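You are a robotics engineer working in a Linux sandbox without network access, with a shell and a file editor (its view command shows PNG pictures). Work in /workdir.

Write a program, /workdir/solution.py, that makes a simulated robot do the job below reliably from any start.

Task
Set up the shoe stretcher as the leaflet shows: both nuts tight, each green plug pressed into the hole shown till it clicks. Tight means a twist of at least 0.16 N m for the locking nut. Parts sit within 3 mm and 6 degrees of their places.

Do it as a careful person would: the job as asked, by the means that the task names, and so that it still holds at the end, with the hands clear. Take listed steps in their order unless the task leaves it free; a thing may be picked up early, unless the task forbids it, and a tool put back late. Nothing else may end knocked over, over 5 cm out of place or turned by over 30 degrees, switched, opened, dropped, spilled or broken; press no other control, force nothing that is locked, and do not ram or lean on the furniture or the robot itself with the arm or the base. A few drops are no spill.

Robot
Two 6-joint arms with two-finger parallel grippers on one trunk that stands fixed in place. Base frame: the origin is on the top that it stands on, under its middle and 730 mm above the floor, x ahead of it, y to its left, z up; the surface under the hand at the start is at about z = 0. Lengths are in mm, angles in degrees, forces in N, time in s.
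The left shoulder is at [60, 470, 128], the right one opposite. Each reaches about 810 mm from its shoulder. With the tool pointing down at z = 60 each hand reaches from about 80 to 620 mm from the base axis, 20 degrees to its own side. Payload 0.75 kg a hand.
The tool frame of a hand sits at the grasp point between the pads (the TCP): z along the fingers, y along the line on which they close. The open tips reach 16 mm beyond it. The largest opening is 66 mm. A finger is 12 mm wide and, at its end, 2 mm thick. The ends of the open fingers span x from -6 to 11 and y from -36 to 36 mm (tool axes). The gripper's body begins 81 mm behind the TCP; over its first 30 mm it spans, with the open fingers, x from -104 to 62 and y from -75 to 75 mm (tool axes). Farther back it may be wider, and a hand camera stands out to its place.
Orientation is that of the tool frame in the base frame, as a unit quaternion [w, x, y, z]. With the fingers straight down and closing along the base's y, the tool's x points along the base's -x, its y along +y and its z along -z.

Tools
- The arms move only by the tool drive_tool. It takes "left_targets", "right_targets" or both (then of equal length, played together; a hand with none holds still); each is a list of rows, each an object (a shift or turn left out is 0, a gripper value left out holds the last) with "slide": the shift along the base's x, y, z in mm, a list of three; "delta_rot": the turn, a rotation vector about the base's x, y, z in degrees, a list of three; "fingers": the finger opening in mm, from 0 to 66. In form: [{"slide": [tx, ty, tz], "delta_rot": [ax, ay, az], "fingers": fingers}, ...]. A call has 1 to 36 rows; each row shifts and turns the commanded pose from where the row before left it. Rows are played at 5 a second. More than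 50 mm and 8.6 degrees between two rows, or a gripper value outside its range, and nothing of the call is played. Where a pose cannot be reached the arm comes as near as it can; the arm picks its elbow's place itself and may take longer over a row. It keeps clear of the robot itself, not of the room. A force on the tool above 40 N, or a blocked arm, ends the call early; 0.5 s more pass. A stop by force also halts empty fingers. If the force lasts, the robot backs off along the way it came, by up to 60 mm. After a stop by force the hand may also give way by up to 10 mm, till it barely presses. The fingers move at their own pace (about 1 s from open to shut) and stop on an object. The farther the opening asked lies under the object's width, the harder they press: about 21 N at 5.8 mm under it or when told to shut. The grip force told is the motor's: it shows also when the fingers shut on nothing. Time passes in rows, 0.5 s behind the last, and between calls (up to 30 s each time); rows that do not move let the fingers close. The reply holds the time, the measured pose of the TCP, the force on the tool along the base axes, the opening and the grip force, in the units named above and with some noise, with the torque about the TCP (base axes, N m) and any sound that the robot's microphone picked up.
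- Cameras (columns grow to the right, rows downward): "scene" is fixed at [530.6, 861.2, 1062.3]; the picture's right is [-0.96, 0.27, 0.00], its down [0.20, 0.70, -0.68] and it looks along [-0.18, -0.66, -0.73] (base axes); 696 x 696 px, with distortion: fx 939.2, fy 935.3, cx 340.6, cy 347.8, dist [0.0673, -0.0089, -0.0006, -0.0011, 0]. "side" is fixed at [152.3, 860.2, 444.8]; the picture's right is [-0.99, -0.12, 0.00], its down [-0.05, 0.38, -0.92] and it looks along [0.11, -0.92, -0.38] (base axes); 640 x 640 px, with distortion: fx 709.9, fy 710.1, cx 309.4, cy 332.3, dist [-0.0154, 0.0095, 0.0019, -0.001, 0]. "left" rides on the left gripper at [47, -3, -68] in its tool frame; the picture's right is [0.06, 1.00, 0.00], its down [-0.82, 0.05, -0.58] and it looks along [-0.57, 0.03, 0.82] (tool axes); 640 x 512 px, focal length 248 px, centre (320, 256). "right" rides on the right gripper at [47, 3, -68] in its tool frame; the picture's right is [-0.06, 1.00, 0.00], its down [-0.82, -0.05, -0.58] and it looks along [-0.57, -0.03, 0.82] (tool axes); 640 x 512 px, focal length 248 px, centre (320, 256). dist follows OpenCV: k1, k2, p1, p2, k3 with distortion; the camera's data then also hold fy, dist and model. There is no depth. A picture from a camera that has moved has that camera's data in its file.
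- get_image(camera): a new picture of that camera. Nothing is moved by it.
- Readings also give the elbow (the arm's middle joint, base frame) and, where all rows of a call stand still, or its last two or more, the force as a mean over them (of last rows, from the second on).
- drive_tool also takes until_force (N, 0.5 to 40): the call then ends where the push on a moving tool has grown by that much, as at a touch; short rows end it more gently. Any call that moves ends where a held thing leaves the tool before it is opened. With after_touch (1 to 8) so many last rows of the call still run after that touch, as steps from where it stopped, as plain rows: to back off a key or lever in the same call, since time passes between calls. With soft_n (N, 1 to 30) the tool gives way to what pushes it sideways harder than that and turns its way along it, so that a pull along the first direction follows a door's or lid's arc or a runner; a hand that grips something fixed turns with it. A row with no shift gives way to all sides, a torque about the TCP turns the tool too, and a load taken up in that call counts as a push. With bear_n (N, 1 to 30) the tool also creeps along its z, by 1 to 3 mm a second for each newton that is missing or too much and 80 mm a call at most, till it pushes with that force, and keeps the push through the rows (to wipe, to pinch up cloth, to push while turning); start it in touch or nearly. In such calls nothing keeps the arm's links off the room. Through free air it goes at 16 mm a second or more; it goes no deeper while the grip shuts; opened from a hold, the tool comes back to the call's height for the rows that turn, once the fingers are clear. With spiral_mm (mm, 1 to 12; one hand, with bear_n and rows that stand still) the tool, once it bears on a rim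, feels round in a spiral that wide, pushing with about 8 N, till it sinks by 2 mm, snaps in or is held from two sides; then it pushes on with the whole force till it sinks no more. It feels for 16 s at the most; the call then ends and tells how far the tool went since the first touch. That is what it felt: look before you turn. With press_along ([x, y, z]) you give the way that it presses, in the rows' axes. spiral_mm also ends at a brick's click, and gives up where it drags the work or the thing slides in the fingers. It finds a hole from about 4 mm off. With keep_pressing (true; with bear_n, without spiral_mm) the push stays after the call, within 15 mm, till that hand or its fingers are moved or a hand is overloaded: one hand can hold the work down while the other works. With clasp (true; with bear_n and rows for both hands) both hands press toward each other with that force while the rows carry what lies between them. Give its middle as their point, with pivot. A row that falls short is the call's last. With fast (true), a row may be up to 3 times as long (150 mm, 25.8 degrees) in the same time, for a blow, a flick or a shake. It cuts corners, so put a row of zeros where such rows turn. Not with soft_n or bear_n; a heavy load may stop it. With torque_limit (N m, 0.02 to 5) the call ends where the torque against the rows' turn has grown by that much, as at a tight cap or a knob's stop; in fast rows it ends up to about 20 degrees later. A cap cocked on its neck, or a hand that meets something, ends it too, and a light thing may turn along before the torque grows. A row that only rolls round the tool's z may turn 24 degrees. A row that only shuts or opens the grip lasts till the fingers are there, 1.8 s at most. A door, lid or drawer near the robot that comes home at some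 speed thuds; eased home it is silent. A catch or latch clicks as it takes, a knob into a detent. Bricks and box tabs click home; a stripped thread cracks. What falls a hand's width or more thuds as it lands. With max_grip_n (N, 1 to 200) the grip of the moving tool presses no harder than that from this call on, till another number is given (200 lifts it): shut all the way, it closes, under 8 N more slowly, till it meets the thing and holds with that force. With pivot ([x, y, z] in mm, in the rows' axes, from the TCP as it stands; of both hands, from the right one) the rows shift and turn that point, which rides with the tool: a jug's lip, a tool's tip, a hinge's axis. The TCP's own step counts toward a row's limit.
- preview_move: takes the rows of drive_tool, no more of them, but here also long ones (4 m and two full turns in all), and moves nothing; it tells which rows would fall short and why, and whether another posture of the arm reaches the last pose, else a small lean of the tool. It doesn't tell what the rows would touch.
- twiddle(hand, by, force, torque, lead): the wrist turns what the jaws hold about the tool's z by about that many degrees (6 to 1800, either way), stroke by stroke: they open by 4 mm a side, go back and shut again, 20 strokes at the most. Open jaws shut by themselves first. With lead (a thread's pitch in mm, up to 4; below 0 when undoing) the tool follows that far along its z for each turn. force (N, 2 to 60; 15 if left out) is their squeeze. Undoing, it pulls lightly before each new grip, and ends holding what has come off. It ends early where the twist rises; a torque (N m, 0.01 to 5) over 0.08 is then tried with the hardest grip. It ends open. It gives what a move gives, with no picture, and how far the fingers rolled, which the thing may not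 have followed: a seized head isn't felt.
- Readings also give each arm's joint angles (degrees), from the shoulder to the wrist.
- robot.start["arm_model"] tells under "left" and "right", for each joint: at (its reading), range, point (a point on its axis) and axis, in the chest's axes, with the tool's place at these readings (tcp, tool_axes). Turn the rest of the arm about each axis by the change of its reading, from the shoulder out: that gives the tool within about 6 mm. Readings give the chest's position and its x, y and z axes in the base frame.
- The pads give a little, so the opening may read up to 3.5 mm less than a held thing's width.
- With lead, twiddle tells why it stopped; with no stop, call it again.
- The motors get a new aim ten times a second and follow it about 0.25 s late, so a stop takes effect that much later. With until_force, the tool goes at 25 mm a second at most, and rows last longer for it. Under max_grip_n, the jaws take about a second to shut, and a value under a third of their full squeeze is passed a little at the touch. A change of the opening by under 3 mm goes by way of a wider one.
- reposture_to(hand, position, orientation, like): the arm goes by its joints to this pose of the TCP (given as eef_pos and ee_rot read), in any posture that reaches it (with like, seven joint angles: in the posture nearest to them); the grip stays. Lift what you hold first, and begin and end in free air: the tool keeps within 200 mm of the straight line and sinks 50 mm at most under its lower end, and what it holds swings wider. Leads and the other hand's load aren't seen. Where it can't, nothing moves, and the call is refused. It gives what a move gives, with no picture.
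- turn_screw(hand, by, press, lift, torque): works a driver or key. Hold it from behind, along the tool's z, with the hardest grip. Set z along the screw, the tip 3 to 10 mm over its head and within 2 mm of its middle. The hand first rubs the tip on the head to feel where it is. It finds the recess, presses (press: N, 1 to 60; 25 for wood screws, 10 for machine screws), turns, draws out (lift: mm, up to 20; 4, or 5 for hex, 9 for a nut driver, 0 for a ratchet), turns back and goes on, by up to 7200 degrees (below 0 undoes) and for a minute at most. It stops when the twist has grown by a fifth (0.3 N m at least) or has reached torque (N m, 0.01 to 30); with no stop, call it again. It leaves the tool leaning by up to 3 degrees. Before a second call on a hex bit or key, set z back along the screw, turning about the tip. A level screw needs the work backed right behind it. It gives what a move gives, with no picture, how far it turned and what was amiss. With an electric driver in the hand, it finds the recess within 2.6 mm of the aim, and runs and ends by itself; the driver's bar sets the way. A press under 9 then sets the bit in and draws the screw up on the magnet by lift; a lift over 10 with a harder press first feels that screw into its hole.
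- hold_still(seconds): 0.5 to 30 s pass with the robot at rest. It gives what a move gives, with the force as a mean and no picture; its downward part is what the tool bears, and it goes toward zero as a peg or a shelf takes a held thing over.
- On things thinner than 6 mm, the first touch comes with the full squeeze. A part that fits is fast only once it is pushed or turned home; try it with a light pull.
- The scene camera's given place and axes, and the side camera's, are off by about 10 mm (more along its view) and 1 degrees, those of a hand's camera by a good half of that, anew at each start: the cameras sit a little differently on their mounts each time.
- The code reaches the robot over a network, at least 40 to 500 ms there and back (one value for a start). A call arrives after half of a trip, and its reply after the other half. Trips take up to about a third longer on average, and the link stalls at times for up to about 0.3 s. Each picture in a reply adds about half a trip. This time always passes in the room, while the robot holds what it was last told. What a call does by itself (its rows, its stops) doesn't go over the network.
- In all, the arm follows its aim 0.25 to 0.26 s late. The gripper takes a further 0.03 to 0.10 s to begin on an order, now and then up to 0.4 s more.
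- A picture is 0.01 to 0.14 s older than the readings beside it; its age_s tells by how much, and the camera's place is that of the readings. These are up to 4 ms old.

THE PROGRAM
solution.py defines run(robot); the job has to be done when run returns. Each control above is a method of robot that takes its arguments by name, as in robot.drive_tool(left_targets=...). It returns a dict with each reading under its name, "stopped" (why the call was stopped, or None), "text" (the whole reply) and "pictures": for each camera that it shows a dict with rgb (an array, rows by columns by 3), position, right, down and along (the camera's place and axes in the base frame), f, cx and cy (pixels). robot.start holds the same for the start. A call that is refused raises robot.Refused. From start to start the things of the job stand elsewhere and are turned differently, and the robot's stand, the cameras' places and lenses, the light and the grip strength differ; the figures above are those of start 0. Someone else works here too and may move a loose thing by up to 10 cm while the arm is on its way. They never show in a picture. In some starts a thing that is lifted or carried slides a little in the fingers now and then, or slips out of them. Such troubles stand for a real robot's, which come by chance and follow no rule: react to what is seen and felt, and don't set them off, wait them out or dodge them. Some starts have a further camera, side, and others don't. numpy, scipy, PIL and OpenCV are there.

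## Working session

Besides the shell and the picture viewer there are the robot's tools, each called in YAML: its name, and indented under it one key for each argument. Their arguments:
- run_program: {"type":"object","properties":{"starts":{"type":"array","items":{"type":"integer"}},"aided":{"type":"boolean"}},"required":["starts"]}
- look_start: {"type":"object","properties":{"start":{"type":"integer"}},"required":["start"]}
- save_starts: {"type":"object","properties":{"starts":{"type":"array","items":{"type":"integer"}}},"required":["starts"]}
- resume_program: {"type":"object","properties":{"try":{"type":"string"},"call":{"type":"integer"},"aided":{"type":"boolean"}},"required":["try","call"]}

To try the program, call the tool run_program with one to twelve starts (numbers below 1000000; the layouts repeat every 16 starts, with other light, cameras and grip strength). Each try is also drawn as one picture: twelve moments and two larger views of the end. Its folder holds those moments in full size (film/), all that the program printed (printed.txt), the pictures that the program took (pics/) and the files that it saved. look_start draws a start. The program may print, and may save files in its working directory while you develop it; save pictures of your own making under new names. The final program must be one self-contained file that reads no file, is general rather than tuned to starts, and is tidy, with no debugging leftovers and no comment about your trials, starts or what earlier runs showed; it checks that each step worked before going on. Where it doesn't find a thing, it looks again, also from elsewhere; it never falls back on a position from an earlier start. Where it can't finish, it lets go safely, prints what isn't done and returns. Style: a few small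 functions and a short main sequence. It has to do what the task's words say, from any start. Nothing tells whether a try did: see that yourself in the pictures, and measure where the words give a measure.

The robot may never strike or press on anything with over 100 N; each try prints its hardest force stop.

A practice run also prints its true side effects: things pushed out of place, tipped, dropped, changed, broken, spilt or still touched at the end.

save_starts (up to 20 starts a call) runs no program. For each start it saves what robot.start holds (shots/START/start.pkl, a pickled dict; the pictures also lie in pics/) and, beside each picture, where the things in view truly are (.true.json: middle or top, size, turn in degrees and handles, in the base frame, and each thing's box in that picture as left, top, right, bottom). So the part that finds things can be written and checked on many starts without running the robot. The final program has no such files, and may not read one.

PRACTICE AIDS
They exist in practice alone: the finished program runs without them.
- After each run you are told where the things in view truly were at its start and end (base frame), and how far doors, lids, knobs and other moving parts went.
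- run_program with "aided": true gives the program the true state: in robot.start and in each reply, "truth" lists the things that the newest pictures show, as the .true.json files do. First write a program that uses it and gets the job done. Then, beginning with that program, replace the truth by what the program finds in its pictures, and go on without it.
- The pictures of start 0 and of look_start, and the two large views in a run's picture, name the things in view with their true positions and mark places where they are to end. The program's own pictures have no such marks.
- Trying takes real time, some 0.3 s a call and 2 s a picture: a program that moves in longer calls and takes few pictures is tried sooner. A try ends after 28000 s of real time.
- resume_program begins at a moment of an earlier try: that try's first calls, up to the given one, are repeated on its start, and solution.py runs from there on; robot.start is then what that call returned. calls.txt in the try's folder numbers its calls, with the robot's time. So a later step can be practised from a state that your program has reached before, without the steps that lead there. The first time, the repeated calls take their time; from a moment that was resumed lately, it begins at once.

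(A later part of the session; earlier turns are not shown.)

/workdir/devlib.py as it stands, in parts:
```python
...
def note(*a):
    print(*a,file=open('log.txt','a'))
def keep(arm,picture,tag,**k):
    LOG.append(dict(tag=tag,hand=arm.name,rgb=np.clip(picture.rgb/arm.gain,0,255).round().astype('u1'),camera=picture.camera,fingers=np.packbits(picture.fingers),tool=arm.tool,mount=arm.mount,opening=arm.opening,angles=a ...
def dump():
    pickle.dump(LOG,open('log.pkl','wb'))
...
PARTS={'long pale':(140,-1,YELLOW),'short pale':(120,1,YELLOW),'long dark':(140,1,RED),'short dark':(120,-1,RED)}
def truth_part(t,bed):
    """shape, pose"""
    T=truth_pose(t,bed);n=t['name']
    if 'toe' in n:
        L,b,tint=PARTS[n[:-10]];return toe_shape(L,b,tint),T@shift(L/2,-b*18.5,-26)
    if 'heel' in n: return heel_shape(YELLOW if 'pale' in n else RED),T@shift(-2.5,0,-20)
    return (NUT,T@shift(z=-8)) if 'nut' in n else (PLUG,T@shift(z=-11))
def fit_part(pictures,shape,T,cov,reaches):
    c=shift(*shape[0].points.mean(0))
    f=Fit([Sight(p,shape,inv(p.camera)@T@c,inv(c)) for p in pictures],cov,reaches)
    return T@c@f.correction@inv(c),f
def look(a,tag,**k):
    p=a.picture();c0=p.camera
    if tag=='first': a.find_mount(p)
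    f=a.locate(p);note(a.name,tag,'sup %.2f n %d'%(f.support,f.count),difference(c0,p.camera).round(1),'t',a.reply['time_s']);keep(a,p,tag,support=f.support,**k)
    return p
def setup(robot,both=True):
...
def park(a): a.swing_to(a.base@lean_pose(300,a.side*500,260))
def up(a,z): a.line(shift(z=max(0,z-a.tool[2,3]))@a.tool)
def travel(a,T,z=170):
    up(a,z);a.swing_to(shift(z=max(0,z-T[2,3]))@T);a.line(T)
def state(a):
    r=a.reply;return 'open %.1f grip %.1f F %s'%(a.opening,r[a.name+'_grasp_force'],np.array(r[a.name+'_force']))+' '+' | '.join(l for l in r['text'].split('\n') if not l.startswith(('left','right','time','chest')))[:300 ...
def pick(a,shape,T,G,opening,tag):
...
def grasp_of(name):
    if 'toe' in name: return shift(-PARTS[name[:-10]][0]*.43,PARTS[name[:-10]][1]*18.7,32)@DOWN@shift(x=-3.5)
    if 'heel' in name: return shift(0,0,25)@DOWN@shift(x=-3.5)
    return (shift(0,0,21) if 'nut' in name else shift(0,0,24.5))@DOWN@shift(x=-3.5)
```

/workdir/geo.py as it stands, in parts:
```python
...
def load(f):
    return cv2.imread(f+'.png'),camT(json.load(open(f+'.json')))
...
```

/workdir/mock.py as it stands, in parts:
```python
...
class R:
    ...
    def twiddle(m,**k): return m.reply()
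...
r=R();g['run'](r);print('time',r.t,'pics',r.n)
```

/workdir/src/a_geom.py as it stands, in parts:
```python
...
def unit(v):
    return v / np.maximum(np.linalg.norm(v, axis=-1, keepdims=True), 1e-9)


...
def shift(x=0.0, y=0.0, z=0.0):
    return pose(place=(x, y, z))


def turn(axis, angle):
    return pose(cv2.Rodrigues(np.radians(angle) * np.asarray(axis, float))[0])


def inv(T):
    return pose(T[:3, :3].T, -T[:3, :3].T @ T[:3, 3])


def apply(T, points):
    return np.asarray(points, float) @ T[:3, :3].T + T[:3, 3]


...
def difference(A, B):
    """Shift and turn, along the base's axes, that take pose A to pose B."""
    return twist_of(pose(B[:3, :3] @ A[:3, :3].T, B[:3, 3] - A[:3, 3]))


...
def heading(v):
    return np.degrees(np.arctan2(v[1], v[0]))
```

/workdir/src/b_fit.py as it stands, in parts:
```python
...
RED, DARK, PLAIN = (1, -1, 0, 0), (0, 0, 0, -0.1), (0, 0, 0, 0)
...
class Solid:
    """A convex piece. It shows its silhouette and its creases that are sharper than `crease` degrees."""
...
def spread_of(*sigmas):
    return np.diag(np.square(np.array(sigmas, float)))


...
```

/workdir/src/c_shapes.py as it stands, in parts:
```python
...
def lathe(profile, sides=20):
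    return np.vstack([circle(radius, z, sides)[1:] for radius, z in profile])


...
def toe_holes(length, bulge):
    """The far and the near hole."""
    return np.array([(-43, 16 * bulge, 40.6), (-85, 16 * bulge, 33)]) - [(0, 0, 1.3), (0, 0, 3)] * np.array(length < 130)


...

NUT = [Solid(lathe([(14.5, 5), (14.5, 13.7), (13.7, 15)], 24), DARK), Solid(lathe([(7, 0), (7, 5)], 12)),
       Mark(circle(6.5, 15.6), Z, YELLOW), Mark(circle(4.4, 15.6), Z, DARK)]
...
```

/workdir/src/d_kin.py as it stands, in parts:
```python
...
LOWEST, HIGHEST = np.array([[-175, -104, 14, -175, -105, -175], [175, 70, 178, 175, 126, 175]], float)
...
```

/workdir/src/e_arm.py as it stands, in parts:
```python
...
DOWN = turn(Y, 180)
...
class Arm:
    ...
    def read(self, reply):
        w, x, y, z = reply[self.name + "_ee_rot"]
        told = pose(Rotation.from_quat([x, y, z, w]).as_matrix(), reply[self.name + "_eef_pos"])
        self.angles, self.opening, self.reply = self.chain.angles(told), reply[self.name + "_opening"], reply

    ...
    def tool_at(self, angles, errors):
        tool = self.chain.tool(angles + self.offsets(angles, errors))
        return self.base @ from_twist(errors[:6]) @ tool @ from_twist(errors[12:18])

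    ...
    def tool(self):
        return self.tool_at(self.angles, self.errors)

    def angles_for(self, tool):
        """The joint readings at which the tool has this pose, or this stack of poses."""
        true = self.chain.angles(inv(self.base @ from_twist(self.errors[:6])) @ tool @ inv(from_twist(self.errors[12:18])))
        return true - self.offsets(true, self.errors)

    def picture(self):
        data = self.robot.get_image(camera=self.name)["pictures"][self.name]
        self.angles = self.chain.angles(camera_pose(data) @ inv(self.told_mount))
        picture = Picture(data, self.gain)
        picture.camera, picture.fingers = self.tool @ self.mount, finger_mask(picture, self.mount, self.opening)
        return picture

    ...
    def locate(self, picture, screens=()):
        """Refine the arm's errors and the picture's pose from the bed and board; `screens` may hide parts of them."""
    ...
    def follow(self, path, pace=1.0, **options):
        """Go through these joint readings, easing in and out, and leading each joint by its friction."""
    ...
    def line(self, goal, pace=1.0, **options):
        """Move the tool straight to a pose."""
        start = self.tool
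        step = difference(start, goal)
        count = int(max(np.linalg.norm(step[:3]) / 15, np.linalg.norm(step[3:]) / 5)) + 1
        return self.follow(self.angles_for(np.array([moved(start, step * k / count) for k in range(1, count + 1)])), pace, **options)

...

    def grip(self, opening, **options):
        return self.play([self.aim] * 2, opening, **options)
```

```bash
cd /workdir && cat mock.py dv.py mk.sh mont.py t17.py; python3 -c "
import json
for t in json.load(open('shots/2/pics/000_scene.true.json')): print(t)
" 2>&1 | head -30; ls shots/2 shots/2/pics
```

```text
"""kinematic stub: catches crashes and row limits"""
import pickle,runpy,sys,os,json,glob,numpy as np
g=runpy.run_path('/workdir/solution.py');globals().update({k:v for k,v in g.items() if not k.startswith('__')})
s=int(sys.argv[1])
class R:
    start=pickle.load(open(f'/workdir/shots/{s%16}/start.pkl','rb'))
    class Refused(Exception): pass
    def __init__(m):
        seen={}
        for f in sorted(glob.glob(f'/workdir/shots/{s%16}/pics/*.true.json')):
            d=json.load(open(f))
            for t in (d if isinstance(d,list) else d['things']): seen[str(t['centre'])]=t
        m.start['truth']=list(seen.values());m.T={};m.t=0;m.o={'left':66,'right':66};m.M={};m.n=0;m.q={}
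        for h in m.o:
            q=m.start[h+'_ee_rot'];m.T[h]=pose(Rotation.from_quat([*q[1:],q[0]]).as_matrix(),m.start[h+'_eef_pos']);m.M[h]=inv(m.T[h])@camera_pose(m.start['pictures'][h])
            c=Chain(1 if h=='left' else -1);q=c.angles(m.T[h]);m.T[h]=c.tool(q-droop(q));m.q[h]=q
    def now(m,h):
        c=Chain(1 if h=='left' else -1);q=c.angles(m.T[h]);q=q+droop(q);m.q[h]=np.clip(m.q[h],q-FRICTION*1.1,q+FRICTION*1.1);return c.tool(m.q[h])
    def reply(m):
        r=dict(m.start,stopped=None,text='',time_s=m.t)
        for h in m.T:
            T=m.now(h);q=Rotation.from_matrix(T[:3,:3]).as_quat();r[h+'_eef_pos']=T[:3,3];r[h+'_ee_rot']=[q[3],*q[:3]];r[h+'_opening']=m.o[h]
        return r
    def drive_tool(m,**k):
        for h in m.T:
            rows=k.get(h+'_targets',[]);assert len(rows)<=36
            for r in rows:
                assert np.linalg.norm(r['slide'])<50 and np.linalg.norm(r['delta_rot'])<8.6,r
                m.T[h]=moved(m.T[h],np.r_[r['slide'],r['delta_rot']]);m.o[h]=r.get('fingers',m.o[h]);m.t+=.2;m.now(h)
        m.t+=.7;return m.reply()
    def hold_still(m,seconds): return m.reply()
    def twiddle(m,**k): return m.reply()
    def get_image(m,camera):
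        m.n+=1;C=m.now(camera)@m.M[camera] if camera in m.M else np.eye(4)
        return dict(pictures={camera:dict(rgb=np.zeros((512,640,3),'u1'),f=247.7,cx=320,cy=256,position=C[:3,3],right=C[:3,0],down=C[:3,1],along=C[:3,2])},truth=m.start['truth'])
d=f'/workdir/tmp/mock_start{s}';os.makedirs(d,exist_ok=True);os.chdir(d)
if os.path.exists('log.txt'): os.remove('log.txt')
r=R();g['run'](r);print('time',r.t,'pics',r.n)
import os
os.environ['OPENBLAS_NUM_THREADS']='1'
import glob,pickle,json,time,sys
for _f in sorted(glob.glob('/workdir/src/[a-y]_*.py')): exec(compile(open(_f).read(),_f,'exec'))
from mont import mont
np.set_printoptions(precision=2, suppress=True, linewidth=200)
def camT(p): return pose(Rotation.from_matrix(np.array([p['right'],p['down'],p['along']],float).T).as_matrix(),p['position'])
def toolT(r,h):
    q=r[h+'_ee_rot'];return pose(Rotation.from_quat([*q[1:],q[0]]).as_matrix(),r[h+'_eef_pos'])
def loadpic(f):
    d=json.load(open(f+'.json'));d['rgb']=cv2.imread(f+'.png')[...,::-1];return d
def draw(pic,items,s=1.0,pad=20,crop=False,gamma=.75):
    """items: (shape, seen_as[, screens])"""
    U=[pic.pixels(apply(it[1],outline(pic,it[0],it[1],it[2] if len(it)>2 else (),3000)[0])) for it in items]
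    im=(255*np.clip(pic.rgb[...,::-1]/255,0,1)**gamma).astype('u1');x0=y0=0
    if crop is not False:
        A=np.vstack(U) if crop is True else np.array(crop)
        if len(A):
            c=(A.min(0)+A.max(0))/2;r=int(min((A.max(0)-A.min(0)).max()/2+pad,255));x0,y0=np.clip(c-r,0,pic.size-2*r).astype(int);im=im[y0:y0+2*r,x0:x0+2*r]
    if s>20: s=s/im.shape[1]
    c=cv2.resize(im,None,fx=s,fy=s,interpolation=cv2.INTER_CUBIC)
    for k,uv in enumerate(U):
        for p in (uv-[x0,y0]+.5)*s-.5: cv2.circle(c,tuple(np.round(p*8).astype(int)),5,[(255,0,255),(255,255,0),(0,0,255),(0,255,255)][k%4],-1,cv2.LINE_AA,3)
    return c
def views(run,s):
    out=[]
    for v in pickle.load(open(f'/workdir/runs/{run:03d}_start{s}/log.pkl','rb')):
        if 'rgb' not in v: continue
        p=Picture(dict(rgb=v['rgb'],f=247.7,cx=320,cy=256));p.camera=v['camera'];p.fingers=np.unpackbits(v['fingers']).reshape(512,640);v['pic']=p;out.append(v)
    return out
def crop(p,centre,r,w=400,gamma=.8):
    c=apply(inv(p.camera),centre);uv=p.pixels(c);k=r/c[2]*p.f;s=w/(2*k)
    M=np.array([[s,0,w/2-s*uv[0]],[0,s,w/2-s*uv[1]]]);im=(255*np.clip(p.rgb[...,::-1]/255,0,1)**gamma).astype('u1')
    return cv2.warpAffine(im,M,(w,w),flags=cv2.INTER_CUBIC)[::-1,::-1].copy()
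cd /workdir; cat src/[a-y]_*.py devlib.py ${1:-exp.py} > solution.py; python3 -c "import runpy;runpy.run_path('solution.py')"
import sys,cv2,numpy as np
def mont(files,out,cols=4,w=500,labels=None):
    ims=[]
    for i,f in enumerate(files):
        im=cv2.imread(f) if isinstance(f,str) else f
        h=int(im.shape[0]*w/im.shape[1])
        im=cv2.resize(im,(w,h),interpolation=cv2.INTER_AREA if w<im.shape[1] else cv2.INTER_CUBIC)
        t=labels[i] if labels else (f[-28:] if isinstance(f,str) else str(i))
        cv2.putText(im,t,(4,14),0,0.45,(0,255,255),1)
        ims.append(im)
    H=max(i.shape[0] for i in ims)
    ims=[cv2.copyMakeBorder(i,0,H-i.shape[0],0,0,0) for i in ims]
    while len(ims)%cols: ims.append(np.zeros_like(ims[0]))
    cv2.imwrite(out,np.vstack([np.hstack(ims[r:r+cols]) for r in range(0,len(ims),cols)]))
if __name__=='__main__':
    mont(sys.argv[4:],sys.argv[1],int(sys.argv[2]),int(sys.argv[3]))
from dv import *
exec(open('devlib.py').read())
import geo,ba
for s in (2,10):
  for v in views(10,s):
    if 'shown' in v['tag'] and ('toe' in v['tag'] or 'heel' in v['tag']):
        n=v['tag'];p=v['pic']
        if 'toe' in n: L,b,t=PARTS[n[:-16]];sh=toe_shape(L,b,t)
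        else: sh=heel_shape(YELLOW);b=1
        T,f=fit_part([p],sh,v['part'],spread_of(4,4,4,3,3,3),(12,8,5,3,2))
        if f.support<.55 or f.count<80: continue
        C=inv(T)@p.camera
        if unit(C[:3,3]-[-50*('toe' in n),0,0])[2]>-.6: continue
        xs=np.arange(-100,30,.25);ys=np.arange(-20,40,.25)
        G=np.stack([*np.meshgrid(xs,ys*b),np.zeros((len(ys),len(xs)))],-1)
        im=p.sample(p.pixels(apply(inv(C),G)))[...,0]
        c=(-48,15) if 'toe' in n else (0,0)
        i,j=np.argmin(abs(ys-c[1])),np.argmin(abs(xs-c[0]))
        ref=np.median(im[i-36:i+36,j-100:j+100][[0,-1]]);m=(im<(ref+im[i-10:i+10,j].min())/2).astype('u1');nn,l,st,_=cv2.connectedComponentsWithStats(m)
        k=l[i,j]
        if k: 
            M=l==k;r=np.flatnonzero(M.sum(1)>M.sum(1).max()/2);q=np.flatnonzero(M.sum(0)>M.sum(0).max()/2)
            print(s,n,'sup %.2f'%f.support,'eye',unit(C[:3,3]),'x',xs[q[[0,-1]]],'y',ys[r[[0,-1]]],difference(v['part'],T).round(1))
V=[dict(im=np.ascontiguousarray(v['rgb'][...,::-1]),mask=None,C=inv(v['part'])@v['camera'],tag=v['tag']) for v in views(10,2)+views(10,10) if 'shown' in v['tag']]
par=dict(r=14.5,z0=5,z1=14.5,rb=9,zb=0,ri=4.3)
def nut(p,v):
    g=type('g',(),p);return [(ba.lathe([(g.rb,g.zb),(g.rb,g.z0)],24),'solid'),(ba.lathe([(g.ri,g.zb)]),('line',-Z,True))]
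ba.adjust(nut,par,['rb','ri','z0'],[v for v in V if 'nut' in v['tag']],(4,4,3,2,1.5),prior=2,pose_sig=[2,2,1,.1,.1,.1],spacing=1)
ims=[]
for v in views(10,2):
    if v['tag']=='hand':
        p=v['pic'];im=crop(p,apply(v['other'],[-10,0,-90]),150,520,.5);c=apply(inv(p.camera),apply(v['other'],[-10,0,-90]));uv=p.pixels(c);s=520/(2*150/c[2]*p.f)
        for B in (box(-104,62,-75,75,-111,-81),):
            U=519-((p.project(apply(v['other'],B[:8]))-uv)*s+260)
            for i in range(8):
                for j in range(i):
                    if (B[i]!=B[j]).sum()==1: cv2.line(im,tuple(U[i].astype(int)),tuple(U[j].astype(int)),(255,0,255),1)
        ims.append(im)
mont(ims,'tmp/m.png',3,520)
time_s
things
shots/2:
pics
start.pkl

shots/2/pics:
000_left.json
000_left.png
000_left.true.json
000_right.json
000_right.png
000_right.true.json
000_scene.json
000_scene.png
000_scene.true.json
000_side.json
000_side.png
000_side.true.json
```

View /workdir/tmp/m.png

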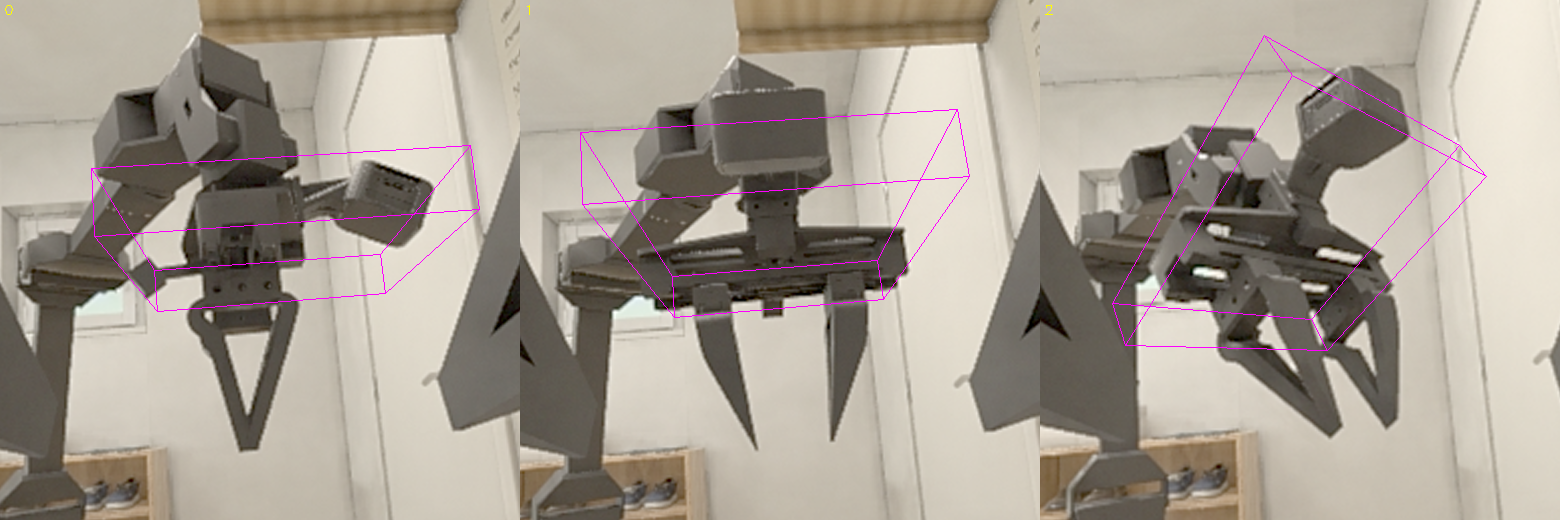

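```bash
cd /workdir && cat > lay.py <<'E'
import json,glob,sys
def things(s):
    seen={}
    for f in sorted(glob.glob(f'/workdir/shots/{s}/pics/*.true.json')):
        for t in json.load(open(f))['things']: seen[str(t['centre'])]=t
    return list(seen.values())
if __name__=='__main__':
  for s in range(16):
    print(s,' | '.join('%s %d,%d,%d%s%s'%(''.join(w[0] for w in t['name'].split()),*t['centre'],' y%d'%t['yaw'] if 'block' in t['name'] else '',' t%d'%t['tilt'] if t['tilt'] else '') for t in things(s) if any(k in t['name'] for k in('block','nut','plug','leaf'))))
E
python3 lay.py; python3 -c "
from lay import *
print(sorted(set(t['name'] for s in range(16) for t in things(s))));print(things(2)[3])"
```

```text
0 lptb 380,133,38 y-90 | sptb 390,212,38 y-90 | phb 412,300,32 y-90 | ldtb 139,-234,33 y-82 t6 | sdtb 390,-322,38 y-90 | dhb 412,-410,32 y-90 | bp 482,210,23 | bp 165,186,11 | ln 180,142,8 | bp 491,-334,23 | bp 415,-243,23 | ln 516,-414,14 t90 | ssl 628,-26,133
1 lptb 380,133,38 y-90 | sptb 390,212,38 y-90 | phb 412,300,32 y-90 | ldtb 380,-243,38 y-90 | sdtb 406,-321,38 y88 | dhb 412,-410,32 y-90 | bp 496,262,23 | bp 524,147,12 t139 | ln 259,131,20 | bp 272,-235,23 | bp 130,-284,10 t90 | ln 279,-445,20 | ssl 630,-55,133
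2 lptb 380,183,38 y-90 | sptb 390,262,38 y-90 | phb 412,350,32 y-90 | ldtb 380,-193,38 y-90 | sdtb 390,-272,38 y-90 | dhb 412,-360,32 y-90 | bp 148,259,11 | bp 154,77,11 | ln 208,224,20 | bp 238,-347,23 | bp 293,-350,23 | ln 142,-192,8 | ssl 620,90,133
3 lptb 381,134,38 y-90 | sptb 153,128,33 y-88 t7 | phb 413,301,32 y-90 | ldtb 424,-247,38 y-114 | sdtb 160,-310,26 y176 | dhb 414,-406,32 y-90 | bp 257,155,23 | bp 503,290,23 | ln 311,301,20 | bp 459,-542,10 t90 | bp 376,-316,23 | ln 297,-382,20 | ssl 619,-44,133
4 lptb 380,83,38 y-90 | sptb 390,162,38 y-90 | phb 412,250,32 y-90 | ldtb 445,-282,38 y-86 | sdtb 141,-245,26 y-154 | dhb 412,-460,32 y-90 | bp 204,145,23 | bp 144,15,11 | ln 248,88,20 | bp 329,-383,23 | bp 280,-318,23 | ln 271,-452,20 | ssl 636,-75,133
5 lptb 380,133,38 y-90 | sptb 390,212,38 y-90 | phb 412,300,32 y-90 | ldtb 380,-243,38 y-90 | sdtb 390,-322,38 y-90 | dhb 412,-410,32 y-90 | bp 156,190,11 | bp 474,348,27 t2 | ln 226,136,20 | bp 429,-528,11 t180 | bp 152,-214,11 | ln 184,-335,12 t47 | ssl 634,-46,133
6 lptb 380,183,38 y-90 | sptb 390,262,38 y-90 | phb 412,350,32 y-90 | ldtb 380,-193,38 y-90 | sdtb 455,-277,38 y97 | dhb 412,-360,32 y-90 | bp 178,32,11 | bp 164,239,11 | ln 163,191,8 | bp 446,-442,11 | bp 240,-246,26 | ln 488,-382,20 | ssl 633,-2,133
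7 lptb 380,133,38 y-90 | sptb 490,209,38 y-112 | phb 412,300,32 y-90 | ldtb 380,-243,38 y-90 | sdtb 390,-322,38 y-90 | dhb 412,-410,32 y-90 | bp 152,143,11 | bp 157,91,11 | ln 183,187,10 t23 | bp 159,-146,11 | bp 152,-230,11 | ln 149,-345,8 | ssl 630,-55,133
8 lptb 380,133,38 y-90 | sptb 146,40,26 y-9 | phb 412,300,32 y-90 | ldtb 380,-243,38 y-90 | sdtb 390,-322,38 y-90 | dhb 412,-410,32 y-90 | bp 155,-47,11 | bp 494,318,23 | ln 481,245,20 | bp 161,-172,11 | bp 293,-501,11 | ln 234,-246,20 | ssl 638,-28,133
9 lptb 399,194,38 y94 | sptb 390,262,38 y-90 | phb 412,350,32 y-90 | ldtb 380,-193,38 y-90 | sdtb 390,-272,38 y-90 | dhb 412,-360,32 y-90 | bp 164,231,11 | bp 471,367,23 | ln 310,350,20 | bp 174,-52,11 | bp 295,-505,10 t90 | ln 258,-382,20 | ssl 617,-25,133
10 lptb 380,133,38 y-90 | sptb 390,212,38 y-90 | phb 412,300,32 y-90 | ldtb 244,-235,38 y83 | sdtb 390,-322,38 y-90 | dhb 412,-410,32 y-90 | bp 153,189,11 | bp 163,-39,11 | ln 310,300,20 | bp 169,-75,11 | bp 279,-418,23 | ln 489,-269,20 | ssl 630,-55,133
11 lptb 380,133,38 y-90 | sptb 154,-75,26 y-16 | phb 412,300,32 y-90 | ldtb 380,-243,38 y-90 | sdtb 390,-322,38 y-90 | dhb 412,-410,32 y-90 | bp 148,116,11 | bp 258,149,23 | ln 155,47,8 | bp 243,-423,23 | bp 129,-289,9 t46 | ln 333,-376,20 | ssl 638,-47,133
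12 lptb 380,133,38 y-90 | sptb 390,212,38 y-90 | phb 412,300,32 y-90 | ldtb 380,-243,38 y-90 | sdtb 501,-346,38 y9 | dhb 412,-410,32 y-90 | bp 245,113,23 | bp 164,176,11 | ln 177,129,14 t90 | bp 427,-494,11 | bp 245,-392,23 | ln 341,-443,20 | ssl 625,-49,133
13 lptb 380,83,38 y-90 | sptb 390,162,38 y-90 | phb 412,250,32 y-90 | ldtb 413,-290,38 y-96 | sdtb 390,-372,38 y-90 | dhb 412,-460,32 y-90 | bp 206,57,23 | bp 157,145,11 | ln 310,250,20 | bp 287,-538,11 | bp 157,-183,11 | ln 207,-475,20
14 lptb 136,-4,26 y-144 | sptb 390,212,38 y-90 | phb 412,300,32 y-90 | ldtb 380,-243,38 y-90 | sdtb 390,-322,38 y-90 | dhb 412,-410,32 y-90 | bp 496,225,23 | bp 152,-106,11 | ln 154,107,8 | bp 278,-418,23 t180 | bp 230,-412,23 | ln 260,-253,20 | ssl 633,-85,133
15 lptb 380,183,38 y-90 | sptb 390,262,38 y-90 | phb 412,350,32 y-90 | ldtb 380,-193,38 y-90 | sdtb 175,-336,33 y-157 t19 | dhb 412,-360,32 y-90 | bp 181,225,11 | bp 451,456,11 t180 | ln 245,165,20 | bp 184,-27,11 | bp 272,-234,23 | ln 454,-446,8 | ssl 633,-13,133
['bunion plug', 'cream work board', 'dark heel block', 'locking nut', 'long dark toe block', 'long pale toe block', 'pale heel block', 'shoe stretcher bed', 'shoe stretcher leaflet', 'short dark toe block', 'short pale toe block']
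{'name': 'long dark toe block', 'centre': [380.0, -193.0, 38.0], 'size': [37.0, 140.0, 52.0], 'yaw': -90.0, 'tilt': 0, 'foot_top_z': [12.0, 64.0], 'box': [293, 309, 360, 350]}
```

```bash
cd /workdir && python3 - <<'E'
s=open('src/e_arm.py').read()
s=s.replace('''    def grip(self, opening''','''    def nudge(self, held, goal, tolerance=0.4, tries=4):
        """Bring a held pose over the goal by the wrist alone, which moves the tool in finer steps than the arm."""
        def error_at(angles):
            return difference(self.tool_at(angles, self.errors) @ held, goal)[[0, 1, 5]]

        for _ in range(tries):
            error = error_at(self.angles)
            if (abs(error) < [tolerance, tolerance, 1]).all():
                return True
            slopes = np.array([error - error_at(self.angles + step) for step in np.eye(6)[3:]]).T
            self.follow([self.angles + np.r_[0, 0, 0, np.clip(np.linalg.solve(slopes, error), -2, 2)]])
        return False

    def grip(self, opening''')
open('src/e_arm.py','w').write(s)
s=open('src/c_shapes.py').read()
s=s.replace("NUT = [Solid(lathe([(14.5, 5), (14.5, 13.7), (13.7, 15)], 24), DARK), Solid(lathe([(7, 0), (7, 5)], 12)),","NUT = [Solid(lathe([(14.5, 4.5), (14.5, 13.7), (13.7, 15)], 24), DARK), Solid(lathe([(8.2, 0), (8.2, 4.5)], 12)),")
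open('src/c_shapes.py','w').write(s)
s=open('devlib.py').read()
s+='''
class Spy:
    """logs stops, sounds, and keeps the newest truth"""
    def __init__(m,robot): m.r=robot;m.start=robot.start;m.Refused=robot.Refused;m.truth=robot.start.get('truth');m.n=0
    def __getattr__(m,name):
        def call(**k):
            m.n+=1;r=getattr(m.r,name)(**k)
            if name=='get_image': m.truth=r.get('truth')
            else:
                extra=' | '.join(l for l in r['text'].split('\\n') if l.strip() and not l.startswith(('left_','right_','time_s','chest')))
                if r.get('stopped') or name!='drive_tool' or 'ound' in extra or 'lick' in extra: note('   [%d %s t%.0f] %s :: %s'%(m.n,name,r.get('time_s',0),r.get('stopped'),extra[:400]))
            return r
        return call
def true_of(robot,bed,name,near):
    c=[(truth_part(t,bed)[1],t) for t in robot.truth if t['name']==name]
    if not c: return 'unseen'
    T,t=min(c,key=lambda x:np.linalg.norm(x[0][:3,3]-near[:3,3]))
    return '%s yaw %.1f tilt %s'%(T[:3,3]-near[:3,3],difference(near,T)[5],t['tilt'])
'''
open('devlib.py','w').write(s)
E
cat > exp.py <<'E'
def leaned(a,T,point,need=4):
    """lean the tool about the point until it is within reach"""
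    away=unit((T[:3,3]-apply(a.base,a.chain.shoulder))*[1,1,0])
    for k in np.arange(0,15,.5):
        P=shift(*point)@turn(np.cross(away,Z),k)@shift(*-point)@T
        q=a.angles_for(P)
        if min((q-LOWEST).min(),(HIGHEST-q).min())>need: return P,k
    return T,-1
def aim(robot,bed,a,shape,H,goal,name,placed,tag):
    p=a.picture();c0=p.camera
    f=a.locate(p,[(s,a.tool@H) for s in shape if s.planes is not None]+placed)
    T1,g=fit_part([p],shape,p.camera@inv(a.mount)@H,spread_of(1,.7,.7,1,2,1),(6,4,2.5));H1=a.mount@inv(p.camera)@T1
    if 'nut' in name or 'plug' in name: H1=H1
    note(' ',tag,'loc %.2f n %d'%(f.support,f.count),difference(c0,p.camera).round(1),'part %.2f n %d'%(g.support,g.count),difference(H,H1).round(1),'off',difference(goal,a.tool@H1).round(1),'tool-vs-cam',difference(a.tool@a.mount,p.camera).round(1)[:3])
    note('     truth-est',true_of(robot,bed,name,T1),'truth-goal',true_of(robot,bed,name,goal))
    keep(a,p,name+' '+tag,held=H1)
    return H1
def put(robot,bed,a,shape,H,goal,entry,name,placed,push=4):
    def tool_for(h,H):
        T=shift(z=h)@goal@inv(H);P,k=leaned(a,T,goal[:3,3]+[0,0,h],1);return P
    travel(a,tool_for(entry+25,H),150);H=aim(robot,bed,a,shape,H,goal,name,placed,'high')
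    a.line(tool_for(entry+6,H),.5);H=aim(robot,bed,a,shape,H,goal,name,placed,'low')
    g=goal
    if 'nut' in name or 'plug' in name: g=shift(*goal[:3,3])@turn(Z,heading((a.tool@H)[:3,0]))
    ok=a.nudge(H,g);note('  nudged',ok,difference(goal,a.tool@H))
    H=aim(robot,bed,a,shape,H,goal,name,placed,'nudged');a.nudge(H,g)
    h=(a.tool@H)[2,3]-goal[2,3];start=a.tool
    for z in sorted({entry-2,entry-6,entry-18,0,-push},reverse=True):
        if z<-push: continue
        a.line(shift(z=z-h)@start,.2);note('  down to',z,difference(goal,a.tool@H),state(a)[:60])
    return H
def release(robot,bed,a,name,goal,by=8):
    a.grip(a.opening+by);a.line(shift(z=70)@a.tool,.5);look(a,name+' after');note('  RESULT',name,true_of(robot,bed,name,goal))
def run(robot):
    robot=Spy(robot)
    (L,R),truth,bed=setup(robot)
    placed=[]
    def find(name,side,skip=0):
        c=[t for t in truth if t['name']==name and (t['centre'][1]-bed[1,3])*side>0]
        return sorted(c,key=lambda t:-t['centre'][0])[skip]
    def fetch(a,t,lean_for=None):
        n=t['name'];shape,T=truth_part(t,bed);G=grasp_of(n)
        travel(a,shift(z=120)@shift(*T[:3,3])@DOWN);look(a,'seek')
        c=[u for u in robot.truth if u['name']==n]
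        if c: shape,T=truth_part(min(c,key=lambda u:np.linalg.norm(np.subtract(u['centre'],t['centre']))),bed)
        if 'nut' in n or 'plug' in n: T=shift(*T[:3,3])
        if 'nut' in n: G=shift(z=19.5)@DOWN
        if lean_for is not None:
            P,k=leaned(a,shift(z=54)@lean_for@G,lean_for[:3,3]+[0,0,54+G[2,3]],4);note('lean',k);G=inv(shift(z=54)@lean_for)@P
        return shape,pick(a,shape,T,G,66 if 'heel' in n else 54 if 'toe' in n else 44 if 'nut' in n else 36,n)[1]
    try:
      for a,c in ((L,'pale'),(R,'dark')):
        s=a.side;y=72*s
        n=c+' heel block';goal=shift(95,y,40);shape,H=fetch(a,find(n,s),goal);put(robot,bed,a,shape,H,goal,54,n,placed);release(robot,bed,a,n,goal,12);placed.append((shape[0],goal))
        n='locking nut';goal=shift(95,y,94);shape,H=fetch(a,find(n,s));H=put(robot,bed,a,shape,H,goal,0,n,placed,6)
        for k in range(4):
            a.read(robot.twiddle(hand=a.name,by=1800,force=15,torque=.25,lead=1.25));note('  tw',difference(goal,a.tool@H),state(a)[:60]);a.aim=a.angles
            p=a.picture();keep(a,p,'twiddled');note('     nut',true_of(robot,bed,n,goal))
            if (a.tool@H)[2,3]<81.5 and k: break
        up(a,170);look(a,'nut after');note('  RESULT',true_of(robot,bed,n,goal))
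        for size in ('long','short'):
            n=f'{size} {c} toe block';length,b,_=PARTS[f'{size} {c}'];goal=shift(10,y+9*b,40);t=find(n,s)
            if abs(t['yaw']+90)>60: continue
            shape,H=fetch(a,t);put(robot,bed,a,shape,H,goal,8,n,placed);release(robot,bed,a,n,goal,9);placed.append((shape[0],goal))
            n='bunion plug';goal=goal@shift(*toe_holes(length,b)[int(b>0)])@shift(z=-7)
            shape,H=fetch(a,find(n,s,int(size=='short')));put(robot,bed,a,shape,H,goal,7,n,placed,10);release(robot,bed,a,n,goal,12)
        up(a,200);park(a)
    finally: dump()
E
sh mk.sh && python3 mock.py 2 && tail -5 tmp/mock_start2/log.txt; grep lean tmp/mock_start2/log.txt; python3 mock.py 10;  grep lean tmp/mock_start10/log.txt
```

```text
time 469.9999999999878 pics 100
  down to 1 [-0.23 -0.45  1.71  0.35 -0.29 -0.02] open 0.0 grip 0.0 F [-0.2  0.4  0.4] 
  down to 0 [-0.18 -0.39  0.19  0.3  -0.25 -0.02] open 0.0 grip 0.0 F [-0.2  0.4  0.4] 
  down to -10 [-0.24 -0.47 -8.42  0.43 -0.34 -0.02] open 0.0 grip 0.0 F [-0.2  0.4  0.4] 
right bunion plug after sup 0.00 n 468 [0. 0. 0. 0. 0. 0.] t 464.999999999988
  RESULT bunion plug [-163.   179.   -72.3] yaw 124.0 tilt 0
lean 0.0
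lean 0.0
time 387.19999999999106 pics 86
lean 6.5
lean 0.0
```

run_program:
  starts: [2,10]
  aided: true

```text
start 2: the program ran to its end; ended at 698 s after 471 calls; force stops 0; side effects: none; picture: runs/011_start2/film.png
truly, at the start (base frame, mm): long pale toe block middle [380.0, 183.0, 38.0], turned -90.0 degrees; short pale toe block middle [390.0, 262.0, 38.0], turned -90.0 degrees; pale heel block middle [412.0, 350.0, 32.0], turned -90.0 degrees; long dark toe block middle [380.0, -193.0, 38.0], turned -90.0 degrees; short dark toe block middle [390.0, -272.0, 38.0], turned -90.0 degrees; dark heel block middle [412.0, -360.0, 32.0], turned -90.0 degrees; bunion plug middle [148.0, 259.0, 11.0], turned 152.0 degrees; bunion plug middle [154.0, 77.0, 11.0], turned 34.0 degrees; locking nut middle [208.0, 224.0, 20.0], turned 4.0 degrees; bunion plug middle [238.0, -347.0, 23.0], turned 122.0 degrees; bunion plug middle [293.0, -350.0, 23.0], turned 70.0 degrees; locking nut middle [142.0, -192.0, 8.0], turned -130.0 degrees; shoe stretcher bed middle [350.0, -5.0, 53.0], turned -90.0 degrees; cream work board middle [350.0, -5.0, 12.0], turned -90.0 degrees; shoe stretcher leaflet middle [620.0, 90.0, 133.0], turned -90.0 degrees
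truly, at the end (base frame, mm): long pale toe block middle [291.0, 39.0, 66.0], turned -91.0 degrees; short pale toe block middle [301.0, 95.0, 66.0], turned -90.0 degrees; pale heel block middle [447.0, 67.0, 60.0], turned -90.0 degrees; long dark toe block middle [291.0, -49.0, 66.0], turned -89.0 degrees; short dark toe block middle [301.0, -104.0, 66.0], turned -90.0 degrees; dark heel block middle [448.0, -77.0, 60.0], turned -90.0 degrees; bunion plug middle [276.0, 92.0, 74.0], turned 151.0 degrees; bunion plug middle [318.0, 41.0, 85.0], turned 34.0 degrees; locking nut middle [445.0, 67.0, 95.0], turned 134.0 degrees; bunion plug middle [217.0, -369.0, 22.0], turned -142.0 degrees; bunion plug middle [271.0, -52.0, 83.0], turned 169.0 degrees; locking nut middle [445.0, -77.0, 95.0], turned 55.0 degrees

start 10: the program ran to its end; ended at 754 s after 375 calls; force stops 0; side effects: stretch plug2 is still touched; stretch toe11 is still touched; picture: runs/011_start10/film.png
truly, at the start (base frame, mm): long pale toe block middle [380.0, 133.0, 38.0], turned -90.0 degrees; short pale toe block middle [390.0, 212.0, 38.0], turned -90.0 degrees; pale heel block middle [412.0, 300.0, 32.0], turned -90.0 degrees; long dark toe block middle [244.0, -235.0, 38.0], turned 83.0 degrees; short dark toe block middle [390.0, -322.0, 38.0], turned -90.0 degrees; dark heel block middle [412.0, -410.0, 32.0], turned -90.0 degrees; bunion plug middle [153.0, 189.0, 11.0], turned -23.0 degrees; bunion plug middle [163.0, -39.0, 11.0], turned 92.0 degrees; locking nut middle [310.0, 300.0, 20.0], turned -90.0 degrees; bunion plug middle [169.0, -75.0, 11.0], turned -158.0 degrees; bunion plug middle [279.0, -418.0, 23.0], turned -115.0 degrees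; locking nut middle [489.0, -269.0, 20.0], turned 56.0 degrees; shoe stretcher bed middle [350.0, -55.0, 53.0], turned -90.0 degrees; cream work board middle [350.0, -55.0, 12.0], turned -90.0 degrees; shoe stretcher leaflet middle [630.0, -55.0, 133.0], turned -90.0 degrees
truly, at the end (base frame, mm): long pale toe block middle [293.0, -55.0, 53.0], turned -98.0 degrees; short pale toe block middle [299.0, 46.0, 66.0], turned -90.0 degrees; pale heel block middle [466.0, 300.0, 32.0], turned -89.0 degrees; long dark toe block middle [244.0, -235.0, 38.0], turned 83.0 degrees; short dark toe block middle [282.0, -491.0, 237.0], turned -83.0 degrees; dark heel block middle [447.0, -125.0, 60.0], turned -90.0 degrees; bunion plug middle [274.0, 44.0, 74.0], turned -23.0 degrees; bunion plug middle [301.0, -77.0, 37.0], turned 56.0 degrees; locking nut middle [424.0, -66.0, 36.0], turned 54.0 degrees; bunion plug middle [300.0, -494.0, 255.0], turned -155.0 degrees; bunion plug middle [279.0, -418.0, 23.0], turned -115.0 degrees; locking nut middle [445.0, -125.0, 91.0], turned -168.0 degrees
```

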